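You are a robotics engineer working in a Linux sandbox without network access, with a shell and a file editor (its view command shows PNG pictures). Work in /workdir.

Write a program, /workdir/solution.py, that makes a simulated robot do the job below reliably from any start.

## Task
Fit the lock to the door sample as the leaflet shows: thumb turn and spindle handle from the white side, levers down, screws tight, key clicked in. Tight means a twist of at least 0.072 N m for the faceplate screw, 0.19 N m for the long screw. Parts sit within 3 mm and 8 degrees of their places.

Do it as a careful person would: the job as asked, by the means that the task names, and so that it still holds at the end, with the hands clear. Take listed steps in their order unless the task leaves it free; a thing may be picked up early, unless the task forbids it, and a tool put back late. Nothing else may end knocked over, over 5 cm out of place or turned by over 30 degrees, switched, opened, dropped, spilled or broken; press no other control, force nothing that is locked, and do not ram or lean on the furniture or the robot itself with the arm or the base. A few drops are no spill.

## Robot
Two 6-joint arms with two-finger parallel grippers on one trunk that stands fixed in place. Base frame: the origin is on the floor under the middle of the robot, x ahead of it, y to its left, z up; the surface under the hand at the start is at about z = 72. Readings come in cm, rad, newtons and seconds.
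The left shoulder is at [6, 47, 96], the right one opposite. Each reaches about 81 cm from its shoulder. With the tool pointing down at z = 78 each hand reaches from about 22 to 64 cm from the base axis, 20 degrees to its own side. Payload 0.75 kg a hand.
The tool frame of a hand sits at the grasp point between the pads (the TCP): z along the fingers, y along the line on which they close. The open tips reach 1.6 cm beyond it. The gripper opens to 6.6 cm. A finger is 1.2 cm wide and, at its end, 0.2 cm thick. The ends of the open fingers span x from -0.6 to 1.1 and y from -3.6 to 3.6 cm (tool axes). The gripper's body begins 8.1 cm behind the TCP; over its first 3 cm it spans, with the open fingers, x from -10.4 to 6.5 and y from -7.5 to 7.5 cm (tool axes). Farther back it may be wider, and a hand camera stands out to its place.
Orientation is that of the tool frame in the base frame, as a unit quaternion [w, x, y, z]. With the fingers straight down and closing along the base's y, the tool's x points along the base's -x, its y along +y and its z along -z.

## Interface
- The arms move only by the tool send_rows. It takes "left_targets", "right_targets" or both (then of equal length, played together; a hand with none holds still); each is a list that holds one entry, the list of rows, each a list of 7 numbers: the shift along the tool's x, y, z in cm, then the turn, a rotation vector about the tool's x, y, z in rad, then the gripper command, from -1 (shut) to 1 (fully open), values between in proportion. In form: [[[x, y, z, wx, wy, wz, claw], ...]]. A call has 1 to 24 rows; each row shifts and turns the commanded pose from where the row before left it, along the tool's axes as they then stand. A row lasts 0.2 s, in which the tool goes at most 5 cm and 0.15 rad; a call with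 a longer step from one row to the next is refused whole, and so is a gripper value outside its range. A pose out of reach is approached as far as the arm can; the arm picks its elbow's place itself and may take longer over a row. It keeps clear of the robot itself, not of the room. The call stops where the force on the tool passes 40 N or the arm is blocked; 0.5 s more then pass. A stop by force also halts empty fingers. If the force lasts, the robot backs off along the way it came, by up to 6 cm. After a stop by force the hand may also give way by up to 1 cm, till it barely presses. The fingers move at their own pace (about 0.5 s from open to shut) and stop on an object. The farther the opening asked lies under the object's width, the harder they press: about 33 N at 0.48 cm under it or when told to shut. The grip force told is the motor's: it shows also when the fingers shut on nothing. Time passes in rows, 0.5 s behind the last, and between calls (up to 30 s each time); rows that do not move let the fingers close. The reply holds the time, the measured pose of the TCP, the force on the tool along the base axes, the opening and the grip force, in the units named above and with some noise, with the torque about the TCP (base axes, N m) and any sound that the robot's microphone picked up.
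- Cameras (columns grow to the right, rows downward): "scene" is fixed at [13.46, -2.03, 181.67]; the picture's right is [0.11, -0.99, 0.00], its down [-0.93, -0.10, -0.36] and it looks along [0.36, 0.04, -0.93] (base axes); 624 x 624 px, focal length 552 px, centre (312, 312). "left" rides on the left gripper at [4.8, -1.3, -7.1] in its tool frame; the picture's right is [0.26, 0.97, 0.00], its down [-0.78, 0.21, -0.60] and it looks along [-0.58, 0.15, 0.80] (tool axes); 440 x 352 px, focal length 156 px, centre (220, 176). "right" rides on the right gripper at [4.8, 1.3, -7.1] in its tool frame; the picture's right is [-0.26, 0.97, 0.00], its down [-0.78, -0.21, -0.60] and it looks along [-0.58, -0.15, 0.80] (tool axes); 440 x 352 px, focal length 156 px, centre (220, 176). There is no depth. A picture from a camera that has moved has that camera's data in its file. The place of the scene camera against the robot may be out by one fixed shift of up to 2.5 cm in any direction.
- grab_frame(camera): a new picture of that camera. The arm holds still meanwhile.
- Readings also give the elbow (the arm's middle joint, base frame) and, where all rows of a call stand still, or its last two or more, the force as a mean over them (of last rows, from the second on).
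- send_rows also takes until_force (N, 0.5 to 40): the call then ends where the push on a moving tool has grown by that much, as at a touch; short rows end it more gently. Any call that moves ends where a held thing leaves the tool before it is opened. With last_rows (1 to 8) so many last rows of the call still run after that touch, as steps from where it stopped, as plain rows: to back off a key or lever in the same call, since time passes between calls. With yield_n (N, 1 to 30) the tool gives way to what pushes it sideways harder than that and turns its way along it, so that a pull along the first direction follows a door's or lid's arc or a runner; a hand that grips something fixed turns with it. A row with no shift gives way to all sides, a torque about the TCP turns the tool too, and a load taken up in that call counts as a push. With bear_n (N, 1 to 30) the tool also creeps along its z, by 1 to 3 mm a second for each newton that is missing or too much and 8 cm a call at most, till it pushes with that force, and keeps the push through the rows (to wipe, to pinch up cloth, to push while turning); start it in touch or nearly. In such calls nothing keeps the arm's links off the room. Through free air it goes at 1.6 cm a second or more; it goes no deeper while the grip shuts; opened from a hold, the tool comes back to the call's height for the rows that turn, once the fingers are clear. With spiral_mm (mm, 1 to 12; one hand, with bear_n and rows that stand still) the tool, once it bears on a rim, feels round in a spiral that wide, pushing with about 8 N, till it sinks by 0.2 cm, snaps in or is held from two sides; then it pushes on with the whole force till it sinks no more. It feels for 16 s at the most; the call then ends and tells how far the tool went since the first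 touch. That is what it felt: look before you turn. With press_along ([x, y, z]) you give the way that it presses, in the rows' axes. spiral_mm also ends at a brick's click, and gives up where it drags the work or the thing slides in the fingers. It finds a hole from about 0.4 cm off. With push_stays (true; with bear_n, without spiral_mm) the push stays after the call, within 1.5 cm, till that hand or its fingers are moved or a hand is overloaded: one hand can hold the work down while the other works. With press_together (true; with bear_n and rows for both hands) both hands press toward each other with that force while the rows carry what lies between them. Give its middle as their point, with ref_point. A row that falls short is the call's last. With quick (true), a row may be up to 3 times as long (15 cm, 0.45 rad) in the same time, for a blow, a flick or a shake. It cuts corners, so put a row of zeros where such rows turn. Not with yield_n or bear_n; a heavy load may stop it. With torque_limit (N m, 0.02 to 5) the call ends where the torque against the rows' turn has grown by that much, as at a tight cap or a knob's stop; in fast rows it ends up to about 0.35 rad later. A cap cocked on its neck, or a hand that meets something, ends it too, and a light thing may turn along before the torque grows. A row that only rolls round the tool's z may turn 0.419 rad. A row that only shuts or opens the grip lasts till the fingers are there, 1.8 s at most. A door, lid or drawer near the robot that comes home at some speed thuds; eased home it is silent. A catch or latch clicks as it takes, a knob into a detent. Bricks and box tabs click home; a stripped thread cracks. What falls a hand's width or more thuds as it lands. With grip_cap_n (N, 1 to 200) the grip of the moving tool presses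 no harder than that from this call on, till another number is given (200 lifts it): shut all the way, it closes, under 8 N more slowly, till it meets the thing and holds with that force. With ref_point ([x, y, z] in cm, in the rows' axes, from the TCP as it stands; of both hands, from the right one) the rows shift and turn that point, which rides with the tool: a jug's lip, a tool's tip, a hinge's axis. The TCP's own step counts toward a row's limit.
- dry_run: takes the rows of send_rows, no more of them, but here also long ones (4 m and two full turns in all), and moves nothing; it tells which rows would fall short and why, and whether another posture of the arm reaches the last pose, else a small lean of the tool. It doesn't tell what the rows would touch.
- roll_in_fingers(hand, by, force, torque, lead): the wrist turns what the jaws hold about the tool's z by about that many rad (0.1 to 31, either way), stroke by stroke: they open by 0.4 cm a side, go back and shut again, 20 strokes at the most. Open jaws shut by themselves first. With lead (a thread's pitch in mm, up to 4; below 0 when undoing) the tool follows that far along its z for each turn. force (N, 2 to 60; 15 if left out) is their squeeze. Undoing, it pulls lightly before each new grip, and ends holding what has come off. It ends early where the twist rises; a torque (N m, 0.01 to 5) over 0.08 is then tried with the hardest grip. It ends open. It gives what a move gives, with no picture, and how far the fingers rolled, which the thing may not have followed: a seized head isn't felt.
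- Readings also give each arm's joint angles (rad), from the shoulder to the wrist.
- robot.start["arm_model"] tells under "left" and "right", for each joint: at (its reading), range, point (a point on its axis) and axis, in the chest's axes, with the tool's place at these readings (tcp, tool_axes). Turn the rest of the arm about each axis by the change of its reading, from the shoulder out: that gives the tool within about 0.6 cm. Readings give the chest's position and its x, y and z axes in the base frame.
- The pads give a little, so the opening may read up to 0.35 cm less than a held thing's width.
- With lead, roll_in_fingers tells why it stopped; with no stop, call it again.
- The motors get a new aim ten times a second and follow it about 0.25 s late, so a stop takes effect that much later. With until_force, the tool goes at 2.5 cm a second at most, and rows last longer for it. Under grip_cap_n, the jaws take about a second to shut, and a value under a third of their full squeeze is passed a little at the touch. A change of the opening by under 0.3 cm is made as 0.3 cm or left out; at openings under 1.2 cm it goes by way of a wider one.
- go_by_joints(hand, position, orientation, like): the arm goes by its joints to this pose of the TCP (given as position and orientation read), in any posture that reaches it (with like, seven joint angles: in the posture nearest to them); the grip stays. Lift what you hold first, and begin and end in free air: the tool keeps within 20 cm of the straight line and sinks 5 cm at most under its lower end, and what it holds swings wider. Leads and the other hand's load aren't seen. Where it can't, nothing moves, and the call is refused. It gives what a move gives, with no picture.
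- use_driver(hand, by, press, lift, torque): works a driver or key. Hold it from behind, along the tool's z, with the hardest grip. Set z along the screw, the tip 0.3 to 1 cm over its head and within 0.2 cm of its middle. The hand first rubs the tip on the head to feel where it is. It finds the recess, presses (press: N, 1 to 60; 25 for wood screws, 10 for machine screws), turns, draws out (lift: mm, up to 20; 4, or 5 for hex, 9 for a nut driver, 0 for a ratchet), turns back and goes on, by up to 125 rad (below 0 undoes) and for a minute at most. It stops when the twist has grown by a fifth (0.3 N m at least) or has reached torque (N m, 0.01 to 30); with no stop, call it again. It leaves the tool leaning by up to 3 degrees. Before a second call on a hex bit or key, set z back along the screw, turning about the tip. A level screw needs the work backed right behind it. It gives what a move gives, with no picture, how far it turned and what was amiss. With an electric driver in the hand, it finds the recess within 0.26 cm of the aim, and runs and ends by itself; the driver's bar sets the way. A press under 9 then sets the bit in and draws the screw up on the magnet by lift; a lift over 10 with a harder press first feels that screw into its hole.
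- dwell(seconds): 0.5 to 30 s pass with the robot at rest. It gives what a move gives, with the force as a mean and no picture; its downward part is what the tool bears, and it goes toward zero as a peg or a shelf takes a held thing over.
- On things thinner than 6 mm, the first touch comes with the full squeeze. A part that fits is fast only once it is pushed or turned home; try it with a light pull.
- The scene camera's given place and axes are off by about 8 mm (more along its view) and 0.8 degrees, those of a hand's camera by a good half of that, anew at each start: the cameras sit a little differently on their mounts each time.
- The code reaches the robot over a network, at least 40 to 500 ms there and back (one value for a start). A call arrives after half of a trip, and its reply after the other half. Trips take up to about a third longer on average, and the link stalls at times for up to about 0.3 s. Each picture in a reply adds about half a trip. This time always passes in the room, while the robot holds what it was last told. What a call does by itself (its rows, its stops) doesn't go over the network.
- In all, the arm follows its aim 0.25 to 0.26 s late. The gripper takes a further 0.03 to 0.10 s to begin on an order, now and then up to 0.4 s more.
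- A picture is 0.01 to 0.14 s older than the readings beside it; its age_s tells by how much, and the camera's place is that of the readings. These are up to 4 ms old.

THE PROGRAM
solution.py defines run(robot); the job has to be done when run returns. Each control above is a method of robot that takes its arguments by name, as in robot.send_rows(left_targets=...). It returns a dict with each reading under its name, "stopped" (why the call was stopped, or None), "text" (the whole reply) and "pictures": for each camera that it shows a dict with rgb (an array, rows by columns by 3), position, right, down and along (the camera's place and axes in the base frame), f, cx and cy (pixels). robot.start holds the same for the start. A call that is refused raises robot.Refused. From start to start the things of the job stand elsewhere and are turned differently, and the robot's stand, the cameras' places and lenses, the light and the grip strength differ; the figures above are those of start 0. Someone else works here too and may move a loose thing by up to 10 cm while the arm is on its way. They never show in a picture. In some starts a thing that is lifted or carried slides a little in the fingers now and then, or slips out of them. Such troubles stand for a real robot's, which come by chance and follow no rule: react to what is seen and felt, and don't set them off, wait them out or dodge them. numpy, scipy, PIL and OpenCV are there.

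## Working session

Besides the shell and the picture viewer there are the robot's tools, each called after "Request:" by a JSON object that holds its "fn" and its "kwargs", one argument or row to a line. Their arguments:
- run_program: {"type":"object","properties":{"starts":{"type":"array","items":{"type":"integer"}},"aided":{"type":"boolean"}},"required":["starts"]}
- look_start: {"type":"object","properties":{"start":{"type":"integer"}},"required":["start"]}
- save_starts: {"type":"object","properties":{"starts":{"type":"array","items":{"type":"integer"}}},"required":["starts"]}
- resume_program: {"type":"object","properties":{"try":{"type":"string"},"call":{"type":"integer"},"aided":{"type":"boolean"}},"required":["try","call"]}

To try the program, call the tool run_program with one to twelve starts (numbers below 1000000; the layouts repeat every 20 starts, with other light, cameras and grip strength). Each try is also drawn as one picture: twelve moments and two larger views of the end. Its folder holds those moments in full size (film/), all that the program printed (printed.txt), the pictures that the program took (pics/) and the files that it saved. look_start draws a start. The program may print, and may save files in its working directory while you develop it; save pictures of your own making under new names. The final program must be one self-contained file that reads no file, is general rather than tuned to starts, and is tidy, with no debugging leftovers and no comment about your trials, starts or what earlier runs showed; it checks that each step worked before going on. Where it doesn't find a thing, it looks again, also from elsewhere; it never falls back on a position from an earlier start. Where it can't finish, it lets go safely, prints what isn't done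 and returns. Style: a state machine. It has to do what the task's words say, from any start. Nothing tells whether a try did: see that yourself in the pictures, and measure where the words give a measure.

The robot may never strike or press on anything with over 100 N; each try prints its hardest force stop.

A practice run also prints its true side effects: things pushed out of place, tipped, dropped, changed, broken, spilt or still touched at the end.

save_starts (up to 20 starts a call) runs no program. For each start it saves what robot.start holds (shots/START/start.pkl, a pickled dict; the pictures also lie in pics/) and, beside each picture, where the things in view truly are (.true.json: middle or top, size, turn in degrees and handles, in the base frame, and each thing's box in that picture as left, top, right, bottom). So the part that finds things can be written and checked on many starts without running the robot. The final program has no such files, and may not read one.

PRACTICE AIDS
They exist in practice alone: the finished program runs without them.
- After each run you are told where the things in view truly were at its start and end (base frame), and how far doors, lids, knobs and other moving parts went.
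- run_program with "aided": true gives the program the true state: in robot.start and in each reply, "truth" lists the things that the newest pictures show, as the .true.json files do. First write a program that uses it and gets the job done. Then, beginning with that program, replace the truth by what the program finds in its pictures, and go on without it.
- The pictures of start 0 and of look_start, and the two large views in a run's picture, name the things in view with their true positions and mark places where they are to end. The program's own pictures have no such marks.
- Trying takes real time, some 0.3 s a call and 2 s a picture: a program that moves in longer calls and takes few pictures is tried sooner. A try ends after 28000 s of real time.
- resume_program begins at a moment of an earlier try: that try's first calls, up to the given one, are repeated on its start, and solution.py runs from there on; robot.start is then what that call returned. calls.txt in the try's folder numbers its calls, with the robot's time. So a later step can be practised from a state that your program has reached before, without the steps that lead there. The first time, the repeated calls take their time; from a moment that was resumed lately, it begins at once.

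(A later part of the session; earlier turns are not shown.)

View /workdir/v/m0.png

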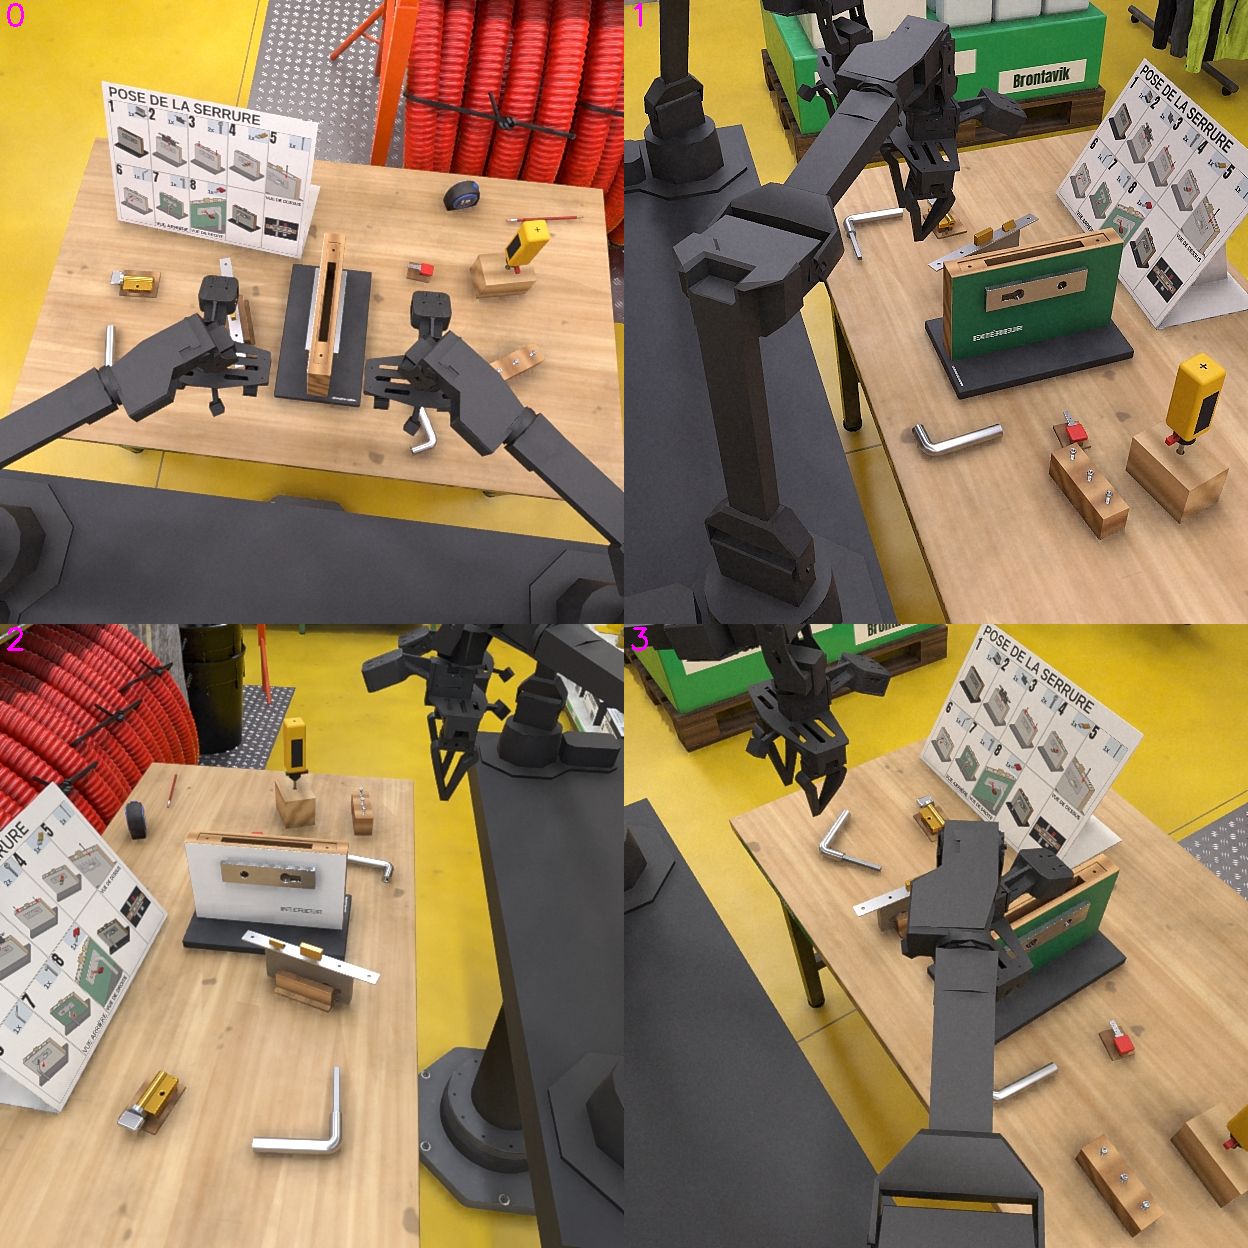

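View /workdir/v/m1.png

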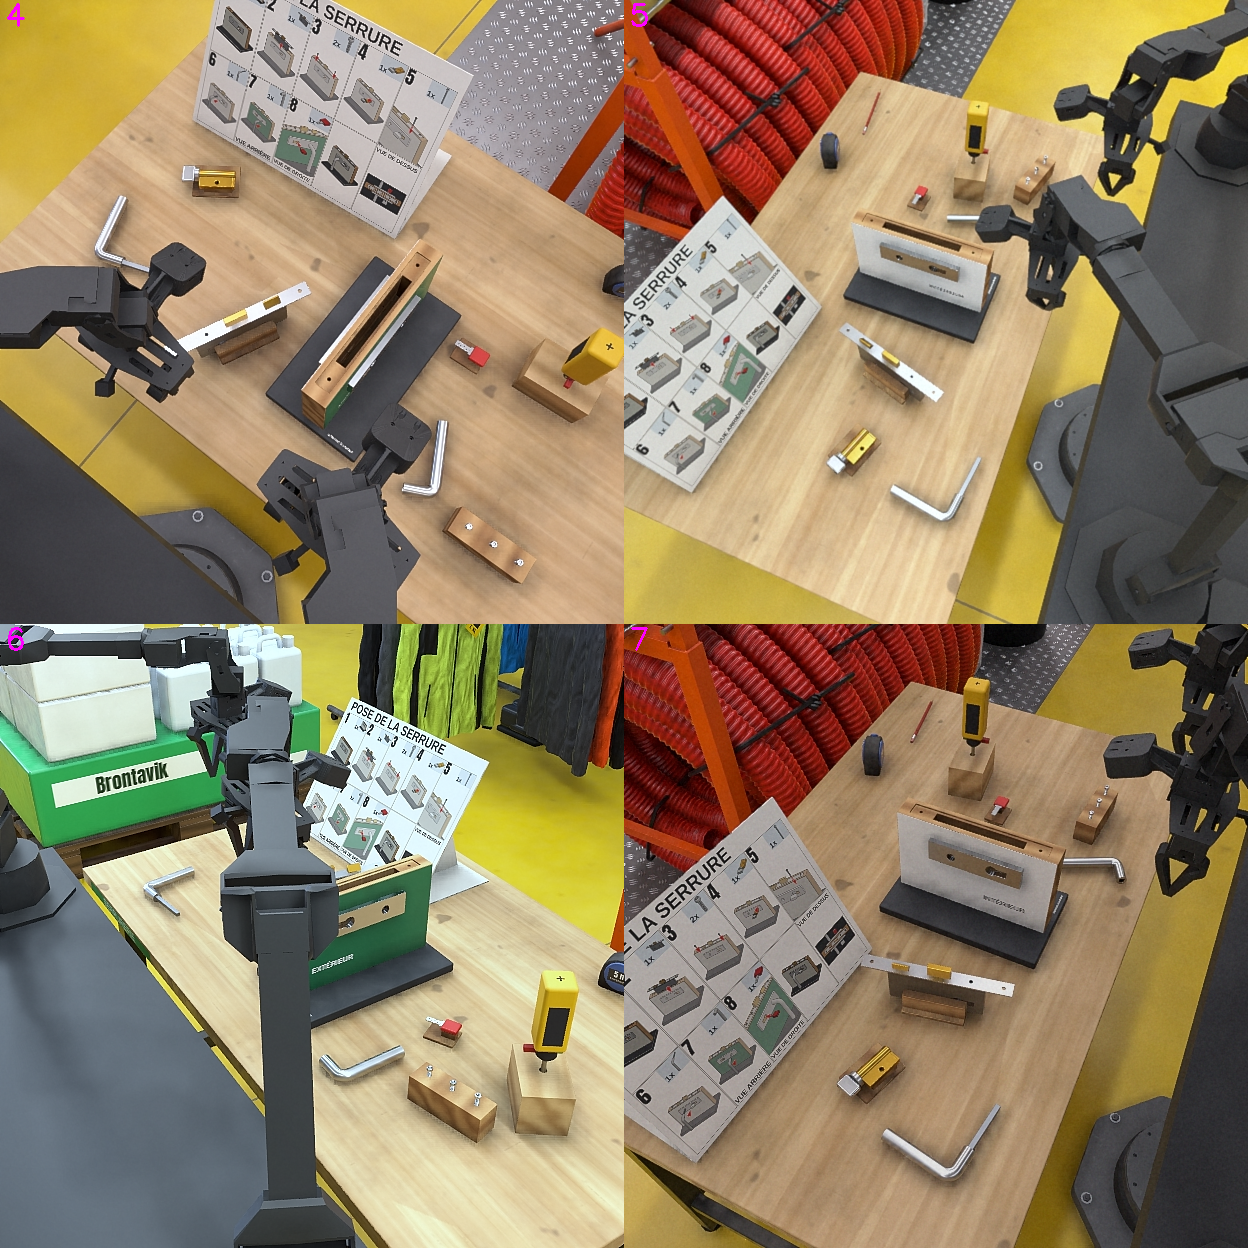

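View /workdir/v/m2.png

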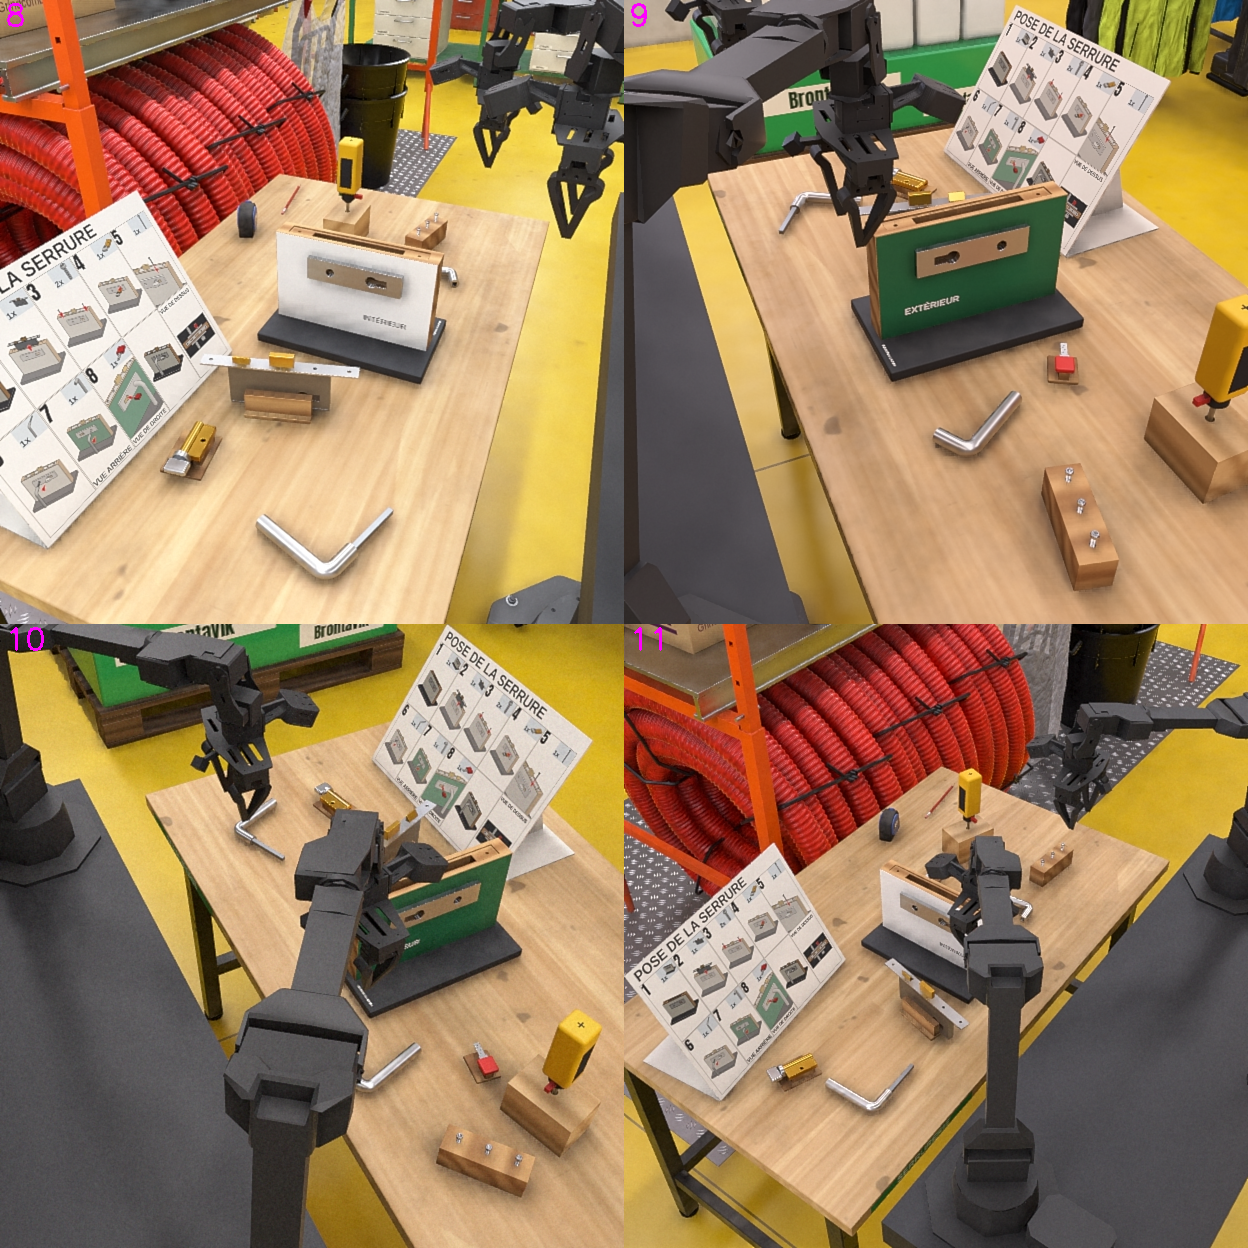

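View /workdir/v/m3.png

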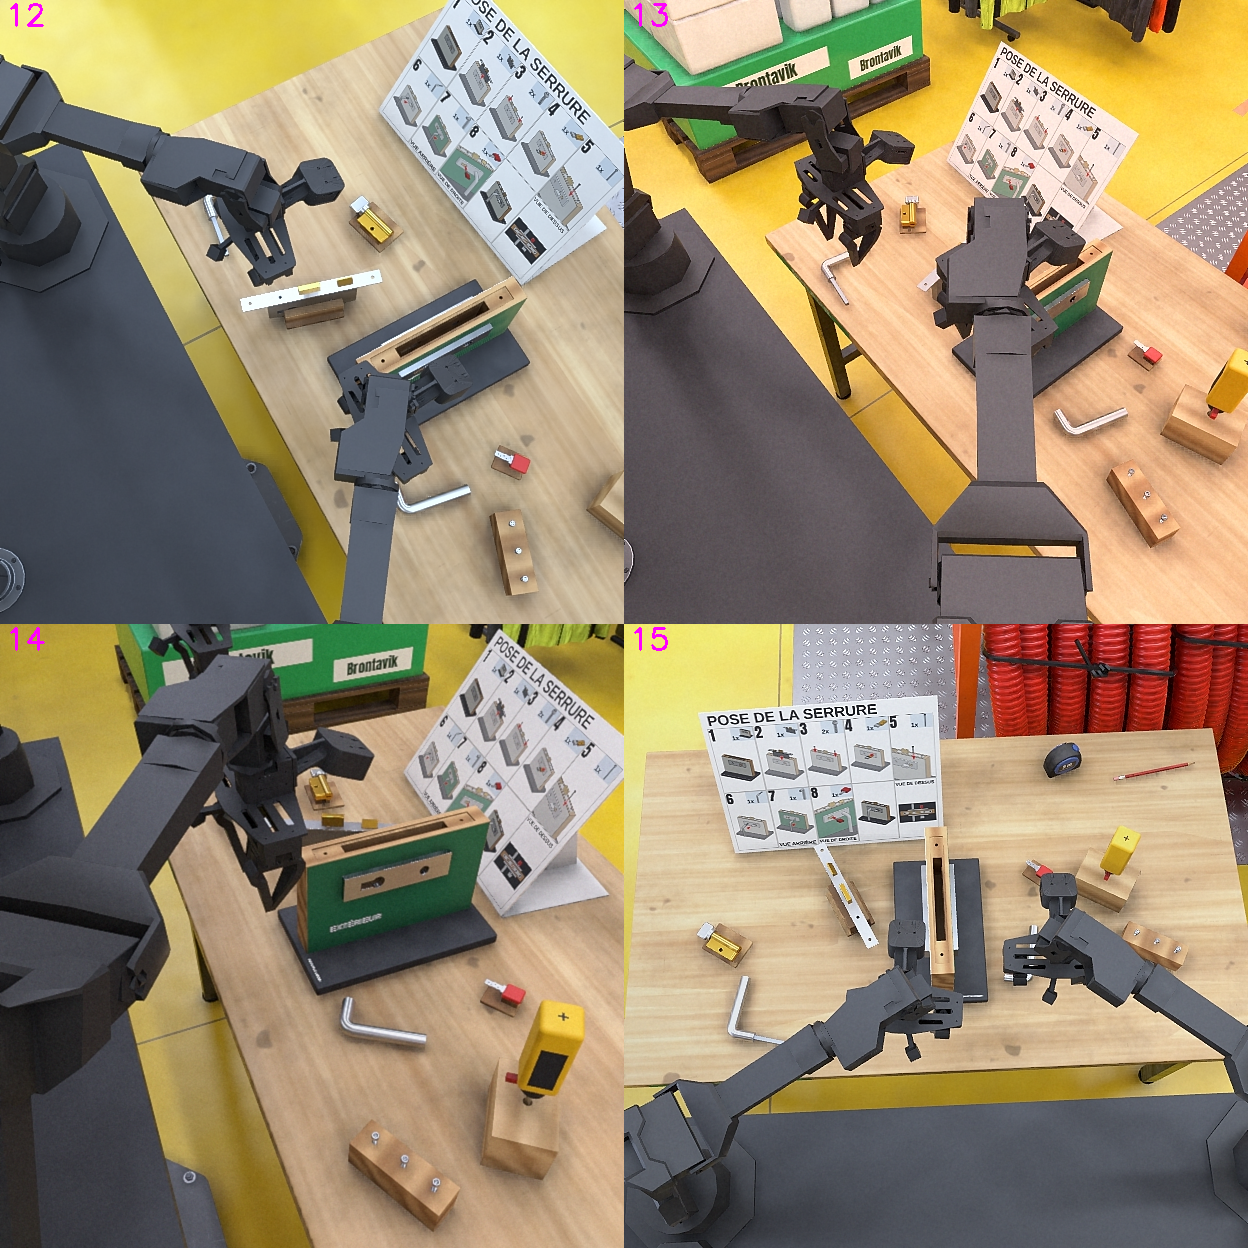

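View /workdir/v/m4.png

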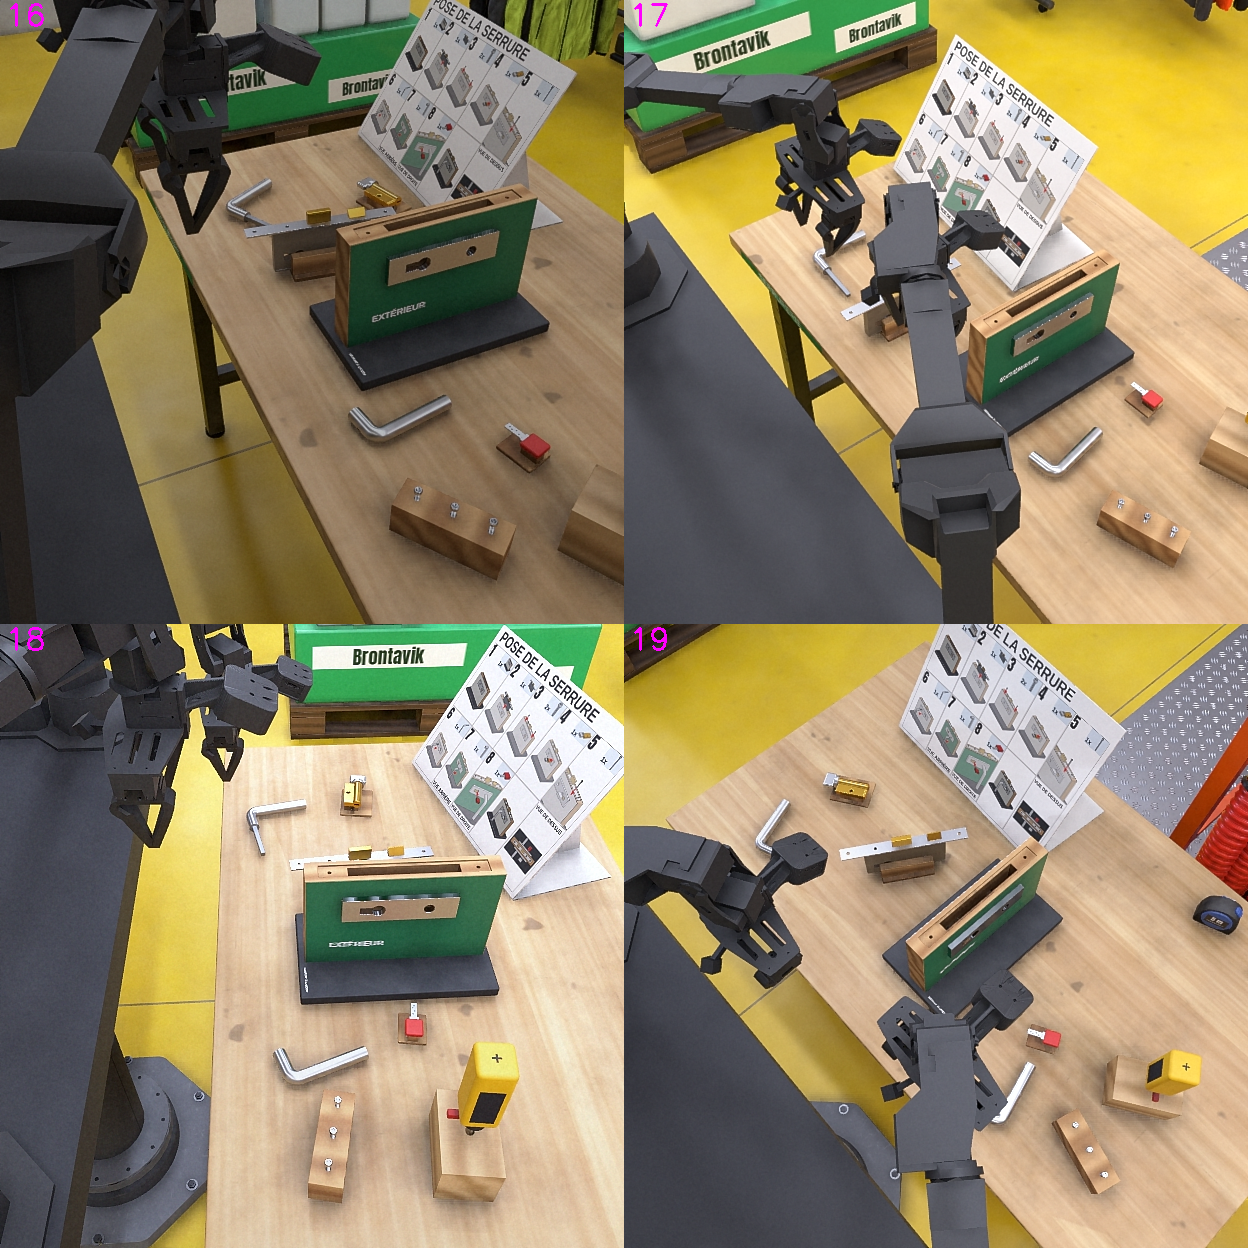

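```bash
cd /workdir; cat > lib0.py <<'E'
import numpy as np, cv2, time, pickle, os
from scipy.spatial.transform import Rotation as Rot
np.set_printoptions(precision=3, suppress=True, linewidth=160)
def q2R(q): return Rot.from_quat([q[1],q[2],q[3],q[0]]).as_matrix()
def rv(v): return Rot.from_rotvec(v).as_matrix()
def lg(R): return Rot.from_matrix(R).as_rotvec()
DOWN=np.diag([-1.,1,-1])
def Rz(d): return rv([0,0,np.radians(d)])
def Ry(d): return rv([0,np.radians(d),0])
def Rx(d): return rv([np.radians(d),0,0])
class Bot:
    def __init__(s,robot):
        s.r=robot; s.last=robot.start
        s.cmd={h:s.pose(h) for h in('left','right')}
        s.grip={'left':1.,'right':1.}
    def pose(s,h): return np.array(s.last[h+'_position'],float), q2R(s.last[h+'_orientation'])
    def rows(s,h,p,R,step=4,astep=0.13,n=None):
        p0,R0=s.cmd[h]
        w=lg(R0.T@R)
        n=n or max(1,int(np.ceil(max(np.linalg.norm(p-p0)/step,np.linalg.norm(w)/astep))))
        out=[];Rc=R0
        for i in range(n):
            out.append([*map(float,Rc.T@(p-p0)/n),*map(float,w/n),s.grip[h]]); Rc=Rc@rv(w/n)
        return out
    def move(s,h,p,R,step=4,n=None,**kw):
        p=np.array(p,float)
        rows=s.rows(h,p,R,step,n=n)
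        for i in range(0,len(rows),24):
            s.last=s.r.send_rows(**{h+'_targets':[rows[i:i+24]]},**kw)
        s.cmd[h]=(p,R)
        m,M=s.pose(h)
        print(h,'to',p,'err',m-p,np.degrees(lg(M@R.T)),'F',s.last[h+'_contact_force'],'t',s.last['clock'],s.last['stopped'])
        return s.last
E
cat > main.py <<'E'
def run(robot):
    b=Bot(robot)
    print(dir(robot))
    print(robot.start['truth'])
    r=b.move('left',[40,30,105],DOWN)
    print(r['text']); print(r.keys(), r['pictures'].keys() if 'pictures' in r else None)
    for k in range(3):
        b.move('left',[40,30,105],DOWN)
    r=b.move('left',[55,25,100],Ry(-80)@DOWN)
    r=robot.grab_frame(camera='left'); print(r['text']); print(r.keys())
    r=b.move('left',[64,33,100],Ry(-85)@DOWN)
    r=robot.grab_frame(camera='left')
    r=b.move('left',[64,22,100],Ry(-85)@DOWN)
    r=robot.grab_frame(camera='left')
    r=b.move('left',[64,12,100],Ry(-85)@DOWN)
    r=robot.grab_frame(camera='left')
    r=robot.grab_frame(camera='scene')
    print(r['truth'])
    r=robot.dry_run(left_targets=[[[0,0,60,0,0,0,1]]]); print(r)
E
cat lib0.py main.py > solution.py
```

```text
(no output)
```

Request:
{"fn": "run_program", "kwargs": {
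  "starts": [0],
  "aided": true
}}

```text
start 0: the program ran to its end; ended at 11 s after 14 calls; force stops 0; side effects: none; picture: runs/003_start0/film.png
truly, at the start (base frame, cm): mortise lock middle [51.9, 18.2, 77.5], turned -72.0 degrees; lock cylinder middle [58.0, 41.4, 74.5], turned -154.0 degrees; spindle handle middle [43.4, 37.2, 72.9], turned 12.0 degrees; socket handle middle [35.9, -19.5, 72.9], turned 26.0 degrees; door key middle [68.4, -18.6, 74.4], turned -98.0 degrees; door sample middle [52.0, 0.0, 81.2], turned -90.0 degrees; lock holder middle [51.9, 18.2, 74.0], turned -72.0 degrees; screw stand middle [49.0, -37.5, 74.2], turned -57.0 degrees; electric cross screwdriver middle [68.3, -35.5, 87.9], turned -77.0 degrees
truly, at the end (base frame, cm): mortise lock middle [51.9, 18.2, 77.5], turned -72.0 degrees; lock cylinder middle [58.0, 41.4, 74.5], turned -154.0 degrees; spindle handle middle [43.4, 37.2, 72.9], turned 12.0 degrees; socket handle middle [35.9, -19.5, 72.9], turned 26.0 degrees; door key middle [68.4, -18.6, 74.4], turned -98.0 degrees; door sample middle [52.0, 0.0, 81.2], turned -90.0 degrees; lock holder middle [51.9, 18.2, 74.0], turned -72.0 degrees; leaflet middle [80.3, 26.9, 85.3], turned -96.0 degrees; cylinder rest middle [58.5, 40.4, 73.0], turned -87.0 degrees; key rest middle [68.3, -18.7, 73.0], turned -98.0 degrees; screw stand middle [49.0, -37.5, 74.2], turned -57.0 degrees; electric cross screwdriver middle [68.3, -35.5, 87.9], turned -77.0 degrees
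, 2.0], 'yaw': -87.0, 'tilt': 0, 'foot_top_z': [72.0, 74.0]}, {'name': 'key rest', 'centre': [68.3, -18.7, 73.0], 'size': [5.0, 4.0, 2.0], 'yaw': -98.0, 'tilt': 0, 'foot_top_z': [72.0, 74.0]}, {'name': 'screw stand', 'centre': [49.0, -37.5, 74.2], 'size': [12.0, 4.0, 4.5], 'yaw': -57.0, 'tilt': 0, 'foot_top_z': [72.0, 76.5]}, {'name': 'electric cross screwdriver', 'centre': [68.3, -35.5, 87.9], 'size': [4.2, 4.2, 13.4], 'yaw': -77.0, 'tilt': 0, 'foot_top_z': [81.2, 94.6]}]
{'stopped': None, 'text': 'left hand would fall short: row 1 (row 1: joint 2 at its end (1 is at the shoulder); short by 49.2 cm and 0.0 rad; no clear posture reaches the last pose from here)', 'left hand would fall short': 'row 1 (row 1: joint 2 at its end (1 is at the shoulder); short by 49.2 cm and 0.0 rad; no clear posture reaches the last pose from here)', 'truth': [{'name': 'mortise lock', 'centre': [51.9, 18.2, 77.5], 'size': [2.2, 23.0, 9.5], 'yaw': -72.0, 'tilt': 0, 'foot_top_z': [72.8, 82.3]}, {'name': 'lock cylinder', 'centre': [58.0, 41.4, 74.5], 'size': [2.5, 4.0, 9.0], 'yaw': -154.0, 'tilt': 90, 'foot_top_z': [73.2, 75.8]}, {'name': 'spindle handle', 'centre': [43.4, 37.2, 72.9], 'size': [11.8, 1.9, 13.2], 'yaw': 12.0, 'tilt': 90, 'foot_top_z': [72.0, 73.9]}, {'name': 'socket handle', 'centre': [35.9, -19.5, 72.9], 'size': [11.8, 1.9, 5.6], 'yaw': 26.0, 'tilt': 90, 'foot_top_z': [72.0, 73.9]}, {'name': 'door key', 'centre': [68.4, -18.6, 74.4], 'size': [0.8, 2.5, 5.5], 'yaw': -98.0, 'tilt': 90, 'foot_top_z': [74.0, 74.8]}, {'name': 'door sample', 'centre': [52.0, 0.0, 81.2], 'size': [17.0, 29.0, 18.5], 'yaw': -90.0, 'tilt': 0, 'foot_top_z': [72.0, 90.5]}, {'name': 'lock holder', 'centre': [51.9, 18.2, 74.0], 'size': [6.0, 10.0, 4.0], 'yaw': -72.0, 'tilt': 0, 'foot_top_z': [72.0, 76.0]}, {'name':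 'leaflet', 'centre': [80.3, 26.9, 85.3], 'size': [42.0, 19.3, 26.5], 'yaw': -96.0, 'tilt': 0, 'foot_top_z': [72.0, 98.5]}, {'name': 'cylinder rest', 'centre': [58.5, 40.4, 73.0], 'size': [8.0, 6.0, 2.0], 'yaw': -87.0, 'tilt': 0, 'foot_top_z': [72.0, 74.0]}, {'name': 'key rest', 'centre': [68.3, -18.7, 73.0], 'size': [5.0, 4.0, 2.0], 'yaw': -98.0, 'tilt': 0, 'foot_top_z': [72.0, 74.0]}, {'name': 'screw stand', 'centre': [49.0, -37.5, 74.2], 'size': [12.0, 4.0, 4.5], 'yaw': -57.0, 'tilt': 0, 'foot_top_z': [72.0, 76.5]}, {'name': 'electric cross screwdriver', 'centre': [68.3, -35.5, 87.9], 'size': [4.2, 4.2, 13.4], 'yaw': -77.0, 'tilt': 0, 'foot_top_z': [81.2, 94.6]}], 'pictures': {}}
```

```bash
cd /workdir/runs/003_start0; ls -R . | head -60; cut -c1-600 printed.txt; cat calls.txt | cut -c1-200
```

```text
.:
calls.txt
film
film.png
pics
printed.txt
solution.py

./film:
00_0s.png
01_0s.png
02_7s.png
03_7s.png
04_7s.png
05_7s.png
06_11s.png
07_11s.png
08_11s.png
09_11s.png
10_11s.png
11_11s.png

./pics:
000_left.json
000_left.png
000_right.json
000_right.png
000_scene.json
000_scene.png
007_left.json
007_left.png
009_left.json
009_left.png
011_left.json
011_left.png
013_left.json
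013_left.png
014_scene.json
014_scene.png
['Refused', '__class__', '__copy__', '__deepcopy__', '__delattr__', '__dict__', '__dir__', '__doc__', '__eq__', '__firstlineno__', '__format__', '__ge__', '__getattr__', '__getattribute__', '__getstate__', '__gt__', '__hash__', '__init__', '__init_subclass__', '__le__', '__lt__', '__module__', '__ne__', '__new__', '__reduce__', '__reduce_ex__', '__repr__', '__setattr__', '__sizeof__', '__static_attributes__', '__str__', '__subclasshook__', '__weakref__', '_answer', '_n', 'start']
[{'name': 'mortise lock', 'centre': [51.9, 18.2, 77.5], 'size': [2.2, 23.0, 9.5], 'yaw': -72.0, 'tilt': 0, 'foot_top_z': [72.8, 82.3]}, {'name': 'lock cylinder', 'centre': [58.0, 41.4, 74.5], 'size': [2.5, 4.0, 9.0], 'yaw': -154.0, 'tilt': 90, 'foot_top_z': [73.2, 75.8]}, {'name': 'spindle handle', 'centre': [43.4, 37.2, 72.9], 'size': [11.8, 1.9, 13.2], 'yaw': 12.0, 'tilt': 90, 'foot_top_z': [72.0, 73.9]}, {'name': 'socket handle', 'centre': [35.9, -19.5, 72.9], 'size': [11.8, 1.9, 5.6], 'yaw': 26.0, 'tilt': 90, 'foot_top_z': [72.0, 73.9]}, {'name': 'door key', 'centre': [68.4, -18.6, 74.4], 
left to [ 40.  30. 105.] err [ 0.17  0.   -0.4 ] [0.    0.229 0.229] F [7.7, -3.6, 1.0] t 1.6 None
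clock: 1.6
left_position: [40.17, 30.0, 104.6]
left_orientation: [-0.002, -0.002, 1.0, 0.0]
left_contact_force: [7.7, -3.6, 1.0]
left_ft_torque: [-0.06, -0.21, 0.01]
left_grip_width: 6.6
left_grip_force: 0.1
left_joint angles: [0.461, 0.077, 0.0, 1.524, 0.002, 1.545, 0.464]
left_elbow: [13.41, 43.29, 125.49]
right_position: [32.54, -13.52, 104.72]
right_orientation: [-0.006, -0.003, 1.0, -0.004]
right_contact_force: [3.0, 2.7, 2.7]
right_ft_torque: [-0.12, 0.1, 0.03]
right_grip_width: 6.6
right_grip_force: 0.0
right_joint angles: [0.899, 0.243, 0.0, 1.295, 0.003, 1.618, 0.892]
right_elbow: [14.1, -36.79, 123.69]
left joints allow a turn about the tool's z of: [3.491, -2.443]
chest position: [-0.0, -0.01, 96.01]
chest axes: [[1.0, 0.0, 0.0], [0.0, 1.0, 0.0], [0.0, 0.0, 1.0]]
dict_keys(['stopped', 'text', 'clock', 'left_position', 'left_orientation', 'left_contact_force', 'left_ft_torque', 'left_grip_width', 'left_grip_force', 'left_joint angles', 'left_elbow', 'right_position', 'right_orientation', 'right_contact_force', 'right_ft_torque', 'right_grip_width', 'right_grip_force', 'right_joint angles', 'right_elbow', "left joints allow a turn about the tool's z of", 'chest position', 'chest axes', 'truth', 'pictures']) dict_keys([])
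left to [ 40.  30. 105.] err [ 0.15 -0.01 -0.41] [0.    0.229 0.115] F [7.5, -2.6, 1.2] t 2.4 None
left to [ 40.  30. 105.] err [ 0.15 -0.01 -0.41] [0.    0.229 0.115] F [8.2, -3.8, 1.2] t 3.1 None
left to [ 40.  30. 105.] err [ 0.15 -0.01 -0.41] [0.    0.229 0.115] F [7.3, -3.8, 2.0] t 3.9 None
left to [ 55.  25. 100.] err [-0.03  0.01  0.25] [-0.867  0.55   0.32 ] F [-0.6, 0.5, 3.2] t 6.8 None
taken
dict_keys(['stopped', 'text', 'taken', 'truth', 'pictures'])
left to [ 64.  33. 100.] err [-0.23  0.28 -0.25] [-0.619  0.429  0.676] F [-5.7, 2.1, 0.5] t 8.3 None
left to [ 64.  22. 100.] err [-0.32 -0.18 -0.16] [-0.106  0.838 -0.563] F [-5.5, 4.2, 2.4] t 9.6 None
left to [ 64.  12. 100.] err [-0.24 -0.07 -0.12] [ 0.063  0.591 -0.408] F [-6.2, 5.7, 1.2] t 10.9 None
[{'name': 'mortise lock', 'centre': [51.9, 18.2, 77.5], 'size': [2.2, 23.0, 9.5], 'yaw': -72.0, 'tilt': 0, 'foot_top_z': [72.8, 82.3]}, {'name': 'lock cylinder', 'centre': [58.0, 41.4, 74.5], 'size': [2.5, 4.0, 9.0], 'yaw': -154.0, 'tilt': 90, 'foot_top_z': [73.2, 75.8]}, {'name': 'spindle handle', 'centre': [43.4, 37.2, 72.9], 'size': [11.8, 1.9, 13.2], 'yaw': 12.0, 'tilt': 90, 'foot_top_z': [72.0, 73.9]}, {'name': 'socket handle', 'centre': [35.9, -19.5, 72.9], 'size': [11.8, 1.9, 5.6], 'yaw': 26.0, 'tilt': 90, 'foot_top_z': [72.0, 73.9]}, {'name': 'door key', 'centre': [68.4, -18.6, 74.4], 
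{'stopped': None, 'text': 'left hand would fall short: row 1 (row 1: joint 2 at its end (1 is at the shoulder); short by 49.2 cm and 0.0 rad; no clear posture reaches the last pose from here)', 'left hand would fall short': 'row 1 (row 1: joint 2 at its end (1 is at the shoulder); short by 49.2 cm and 0.0 rad; no clear posture reaches the last pose from here)', 'truth': [{'name': 'mortise lock', 'centre': [51.9, 18.2, 77.5], 'size': [2.2, 23.0, 9.5], 'yaw': -72.0, 'tilt': 0, 'foot_top_z': [72.8, 82.3]}, {'name': 'lock cylinder', 'centre': [58.0, 41.4, 74.5], 'size': [2.5, 4.0, 9.0], 'yaw': -15
1 1.6 s send_rows
2 2.4 s send_rows
3 3.1 s send_rows
4 3.9 s send_rows
5 6.8 s send_rows
6 6.9 s grab_frame
7 8.3 s send_rows
8 8.4 s grab_frame
9 9.6 s send_rows
10 9.7 s grab_frame
11 10.9 s send_rows
12 11.0 s grab_frame
13 11.2 s grab_frame
14 11.3 s dry_run
```

```bash
cd /workdir; cat > mont.py <<'E'
import sys,cv2,numpy as np
# mont.py out scale cols files...
out,sc,cols=sys.argv[1],float(sys.argv[2]),int(sys.argv[3])
ims=[]
for f in sys.argv[4:]:
    rot=f.endswith('@'); f=f.rstrip('@')
    im=cv2.imread(f)
    if rot: im=im[::-1,::-1].copy()
    im=cv2.resize(im,None,fx=sc,fy=sc,interpolation=cv2.INTER_CUBIC if sc>1 else cv2.INTER_AREA)
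    cv2.putText(im,f.split('/')[-1][:-4],(3,14),0,.5,(255,0,255),1)
    ims.append(im)
H=max(i.shape[0] for i in ims);W=max(i.shape[1] for i in ims)
ims=[cv2.copyMakeBorder(i,0,H-i.shape[0],0,W-i.shape[1],0) for i in ims]
while len(ims)%cols: ims.append(np.zeros_like(ims[0]))
cv2.imwrite(out,np.vstack([np.hstack(ims[i:i+cols]) for i in range(0,len(ims),cols)]))
E
P=runs/003_start0/pics; python3 mont.py v/a.png 1.7 2 $P/007_left.png@ $P/009_left.png@ $P/011_left.png@ $P/013_left.png@
```

```text
(no output)
```

View /workdir/v/a.png

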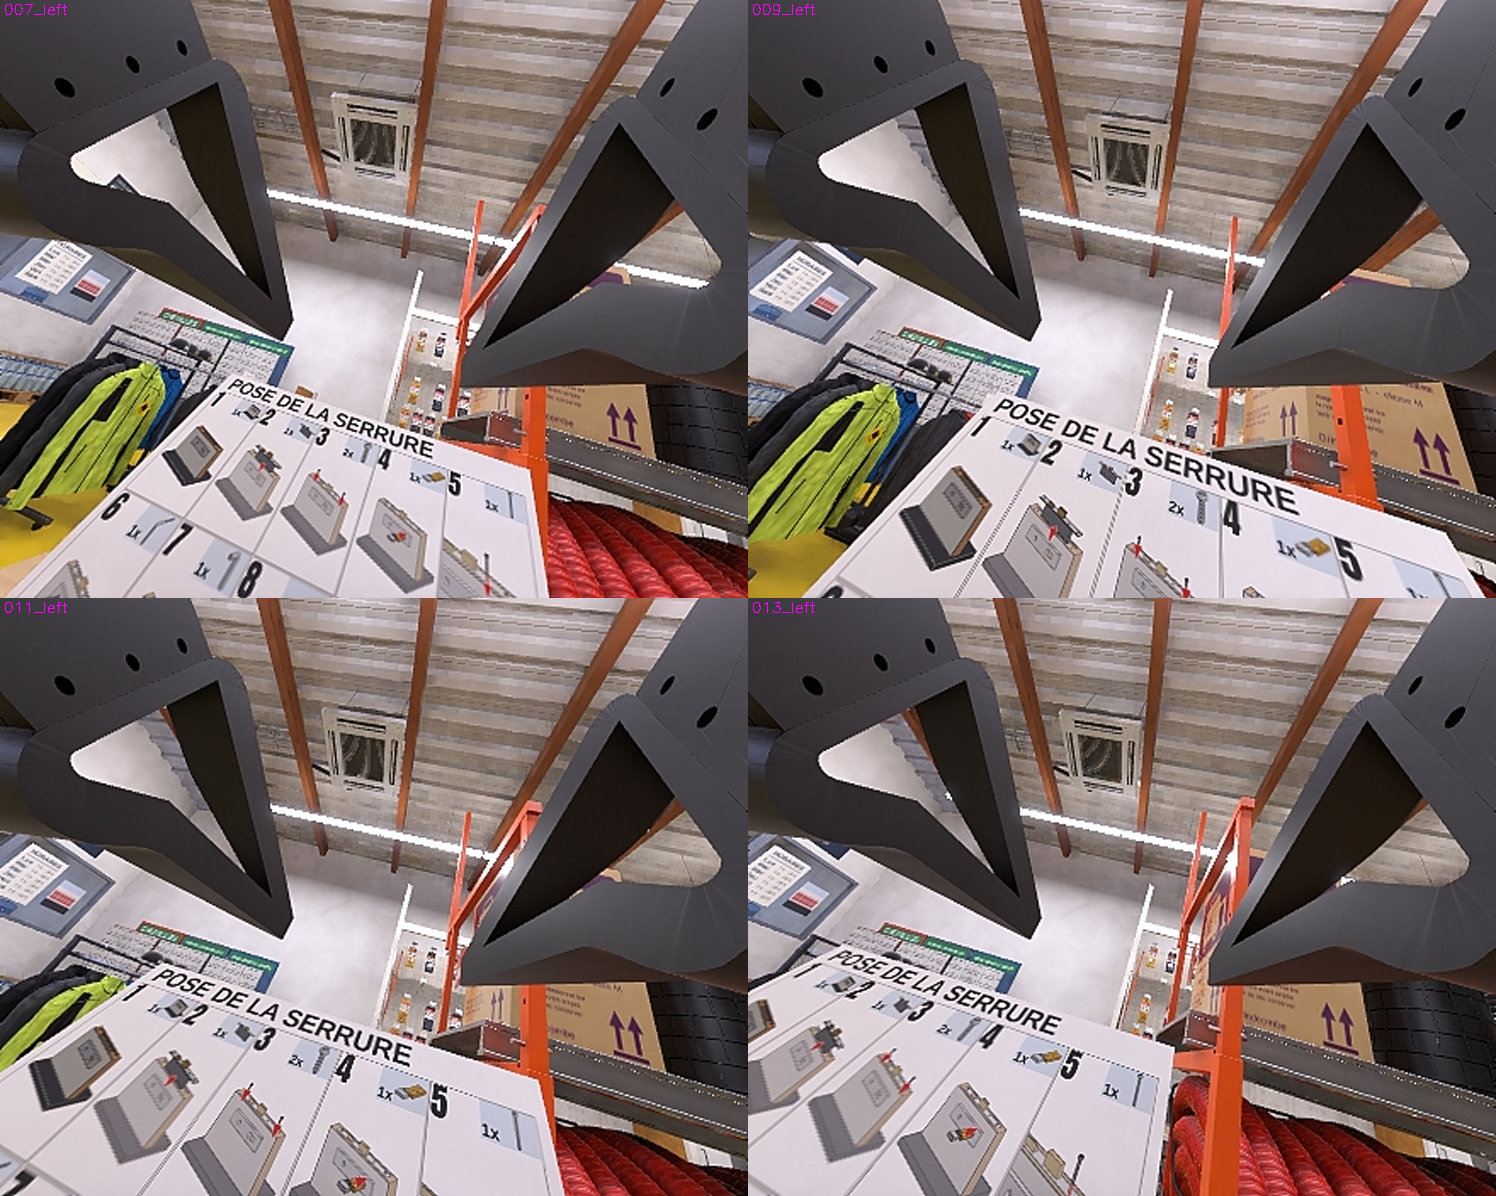

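```bash
cd /workdir; cat > main.py <<'E'
def run(robot):
    b=Bot(robot)
    b.move('left',[45,30,105],DOWN)
    for (x,z) in((68,96),(64,88)):
      for y in ((38,27,15) if z>90 else (17,28,38)):
        b.move('left',[x+ (y-27)*0.1,y,z],Rz(-6)@Ry(-25)@DOWN)
        robot.grab_frame(camera='left')
    b.move('left',[57,41,90],DOWN)
    b.move('left',[56,41,79],DOWN);robot.grab_frame(camera='left')
    b.move('left',[56,41,90],DOWN)
    b.move('left',[43,37,90],DOWN)
    b.move('left',[43,37,79],DOWN);robot.grab_frame(camera='left')
    b.move('left',[43,37,92],DOWN)
    b.move('left',[50,18,92],Rz(18)@DOWN);robot.grab_frame(camera='left')
    b.move('left',[50,18,87],Rz(18)@DOWN);robot.grab_frame(camera='left')
    b.move('left',[50,18,100],DOWN)
    b.move('right',[35,-35,105],DOWN)
    b.move('left',[52,0,100],DOWN);robot.grab_frame(camera='left')
    b.move('left',[45,0,95],DOWN);robot.grab_frame(camera='left')
    b.move('left',[58,0,95],DOWN);robot.grab_frame(camera='left')
    b.move('left',[52,15,100],DOWN)
    b.move('left',[52,10,92],Rz(-90)@Ry(-25)@DOWN);robot.grab_frame(camera='left')
    b.move('left',[49,7,88],Rz(-90)@Ry(-25)@DOWN);robot.grab_frame(camera='left')
    b.move('left',[52,14,100],Rz(-90)@DOWN)
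    b.move('left',[40,35,105],DOWN)
    b.move('right',[47,-37,90],DOWN)
    b.move('right',[47,-37,82],DOWN);robot.grab_frame(camera='right')
    b.move('right',[47,-37,95],DOWN)
    b.move('right',[36,-20,95],DOWN)
    b.move('right',[36,-20,79],DOWN);robot.grab_frame(camera='right')
    b.move('right',[36,-20,100],DOWN)
    b.move('right',[66,-19,100],DOWN)
    b.move('right',[66,-19,80],DOWN);robot.grab_frame(camera='right')
    b.move('right',[66,-19,100],DOWN)
    b.move('right',[52,-12,100],Rz(90)@DOWN)
    b.move('right',[52,-10,86],Rz(90)@Ry(-35)@DOWN);robot.grab_frame(camera='right')
    b.move('right',[52,-20,105],DOWN)
    b.move('right',[58,-36,100],Ry(-25)@DOWN);robot.grab_frame(camera='right')
    b.move('right',[60,-36,88],Ry(-40)@DOWN);robot.grab_frame(camera='right')
    robot.grab_frame(camera='scene')
E
cat lib0.py main.py > solution.py
```

```text
(no output)
```

Request:
{"fn": "run_program", "kwargs": {
  "starts": [0]
}}

```text
start 0: the program ran to its end; ended at 67 s after 61 calls; force stops 0; side effects: none; picture: runs/004_start0/film.png
truly, at the start (base frame, cm): mortise lock middle [51.9, 18.2, 77.5], turned -72.0 degrees; lock cylinder middle [58.0, 41.4, 74.5], turned -154.0 degrees; spindle handle middle [43.4, 37.2, 72.9], turned 12.0 degrees; socket handle middle [35.9, -19.5, 72.9], turned 26.0 degrees; door key middle [68.4, -18.6, 74.4], turned -98.0 degrees; door sample middle [52.0, 0.0, 81.2], turned -90.0 degrees; lock holder middle [51.9, 18.2, 74.0], turned -72.0 degrees; screw stand middle [49.0, -37.5, 74.2], turned -57.0 degrees; electric cross screwdriver middle [68.3, -35.5, 87.9], turned -77.0 degrees
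truly, at the end (base frame, cm): mortise lock middle [51.9, 18.2, 77.5], turned -72.0 degrees; lock cylinder middle [58.0, 41.4, 74.5], turned -154.0 degrees; spindle handle middle [43.4, 37.2, 72.9], turned 12.0 degrees; socket handle middle [35.9, -19.5, 72.9], turned 26.0 degrees; door key middle [68.4, -18.6, 74.4], turned -98.0 degrees; faceplate screw middle [49.0, -37.5, 76.8], turned -57.0 degrees; long screw middle [51.1, -40.8, 75.4], turned -57.0 degrees; screw stand middle [49.0, -37.5, 74.2], turned -57.0 degrees; electric cross screwdriver middle [68.3, -35.5, 87.9], turned -77.0 degrees; way bar (green end pushed in: it drives in; red: o middle [67.8, -35.6, 82.8], slid to 0.5 (shut -0.5, open 0.5); electric cross screwdriver shaft middle [68.3, -35.5, 77.5], turned to -0.0 degrees (shut 0.0, open 360.0); tool block middle [68.4, -35.5, 75.5], turned -77.0 degrees; key rest middle [68.3, -18.7, 73.0], turned -98.0 degrees; door sample middle [52.0, 0.0, 81.2], turned -90.0 degrees; cylinder rest middle [58.5, 40.4, 73.0], turned -87.0 degrees; pencil middle [85.0, -46.0, 72.4], turned -80.0 degrees
truly, parts that move: way bar (green end pushed in: it drives in; red: o slides from -5 (shut) to 5 (open) mm: 5 at the start, 5 to 5 on the way, 5 at the end; electric cross screwdriver shaft turns from 0 (shut) to 360 (open) degrees: -0 at the start, -0 to -0 on the way, -0 at the end
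-0.8, 3.3] t 21.4 None
left to [ 50.  18. 100.] err [ 0.76  8.94 -1.39] [0.229 1.604 0.458] F [0.7, -0.6, -3.9] t 22.9 None
right to [ 35. -35. 105.] err [ 0.04  0.18 -0.34] [0.    0.688 0.   ] F [6.7, 2.8, 2.8] t 24.7 None
left to [ 52.   0. 100.] err [ 0.05 15.89  0.05] [-0.458  0.    -0.115] F [-6.5, 5.8, -0.8] t 26.2 None
left to [45.  0. 95.] err [ 0.12 15.91 -0.85] [ 0.344  0.802 -0.115] F [9.6, -7.8, 0.5] t 27.6 None
left to [58.  0. 95.] err [-3.55 15.96 -0.08] [-0.344  0.     0.115] F [-7.7, 3.2, -1.4] t 29.0 None
left to [ 52.  15. 100.] err [-3.4  16.   -0.79] [-0.229  0.802  0.229] F [9.7, -2.8, 1.4] t 30.9 None
left to [52. 10. 92.] err [-3.72 15.92  0.06] [-0.321 -0.404  0.422] F [-5.2, 0.5, 0.8] t 34.0 None
left to [49.  7. 88.] err [-3.48 15.86  0.42] [-0.576 -0.448 -0.15 ] F [1.5, 0.1, 2.9] t 35.1 None
left to [ 52.  14. 100.] err [-3.86 16.12 -0.78] [-0.486  0.648  0.324] F [-3.5, 2.1, -3.0] t 36.7 None
left to [ 40.  35. 105.] err [-3.34 15.98 -0.66] [-1.031 -0.115 -0.344] F [5.9, 1.5, 1.8] t 39.9 None
right to [ 47. -37.  90.] err [-0.51  0.03  0.02] [0.573 0.688 0.   ] F [-6.1, -1.7, 0.6] t 41.5 None
right to [ 47. -37.  82.] err [0.19 0.23 0.46] [ 0.802 -0.229  0.   ] F [0.9, 0.7, 2.3] t 42.4 None
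right to [ 47. -37.  95.] err [-0.29  0.08 -1.2 ] [0.458 1.604 0.229] F [0.6, 0.8, -4.1] t 43.9 None
right to [ 36. -20.  95.] err [-0.22 -0.13 -0.53] [-0.115  0.802  0.229] F [-1.3, -1.0, -2.0] t 45.9 None
right to [ 36. -20.  79.] err [0.12 0.3  0.64] [ 0.802 -0.344  0.229] F [0.3, 1.6, 3.5] t 47.3 None
right to [ 36. -20. 100.] err [-0.17 -0.17 -0.87] [-0.458  1.146  0.229] F [0.3, 0.0, -3.8] t 49.2 None
right to [ 66. -19. 100.] err [-11.73  -0.54  -0.43] [ 0.     0.802 -0.229] F [-4.5, -3.0, 0.0] t 51.2 None
right to [ 66. -19.  80.] err [-11.53  -0.3    0.6 ] [ 0.573 -0.115 -0.115] F [1.8, 1.6, 1.8] t 53.0 None
right to [ 66. -19. 100.] err [-11.65  -0.51  -0.09] [0.458 0.229 0.   ] F [-5.6, -3.4, 0.2] t 54.8 None
right to [ 52. -12. 100.] err [-11.47  -0.39  -0.95] [-0.729  1.053 -0.162] F [10.0, 9.2, 1.1] t 58.1 None
right to [ 52. -10.  86.] err [-11.67  -0.35   0.68] [ 0.332 -0.606  0.574] F [1.0, 0.8, 3.0] t 59.6 None
right to [ 52. -20. 105.] err [-11.91  -0.48   0.02] [0.458 0.229 0.344] F [-5.6, -4.6, -3.3] t 62.9 None
right to [ 58. -36. 100.] err [-11.58  -0.37  -0.65] [ 0.435  1.099 -0.373] F [7.0, 2.2, 1.1] t 64.7 None
right to [ 60. -36.  88.] err [-11.44  -0.49   0.44] [ 1.184 -0.348 -0.91 ] F [0.0, 0.3, 1.5] t 66.3 None
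```

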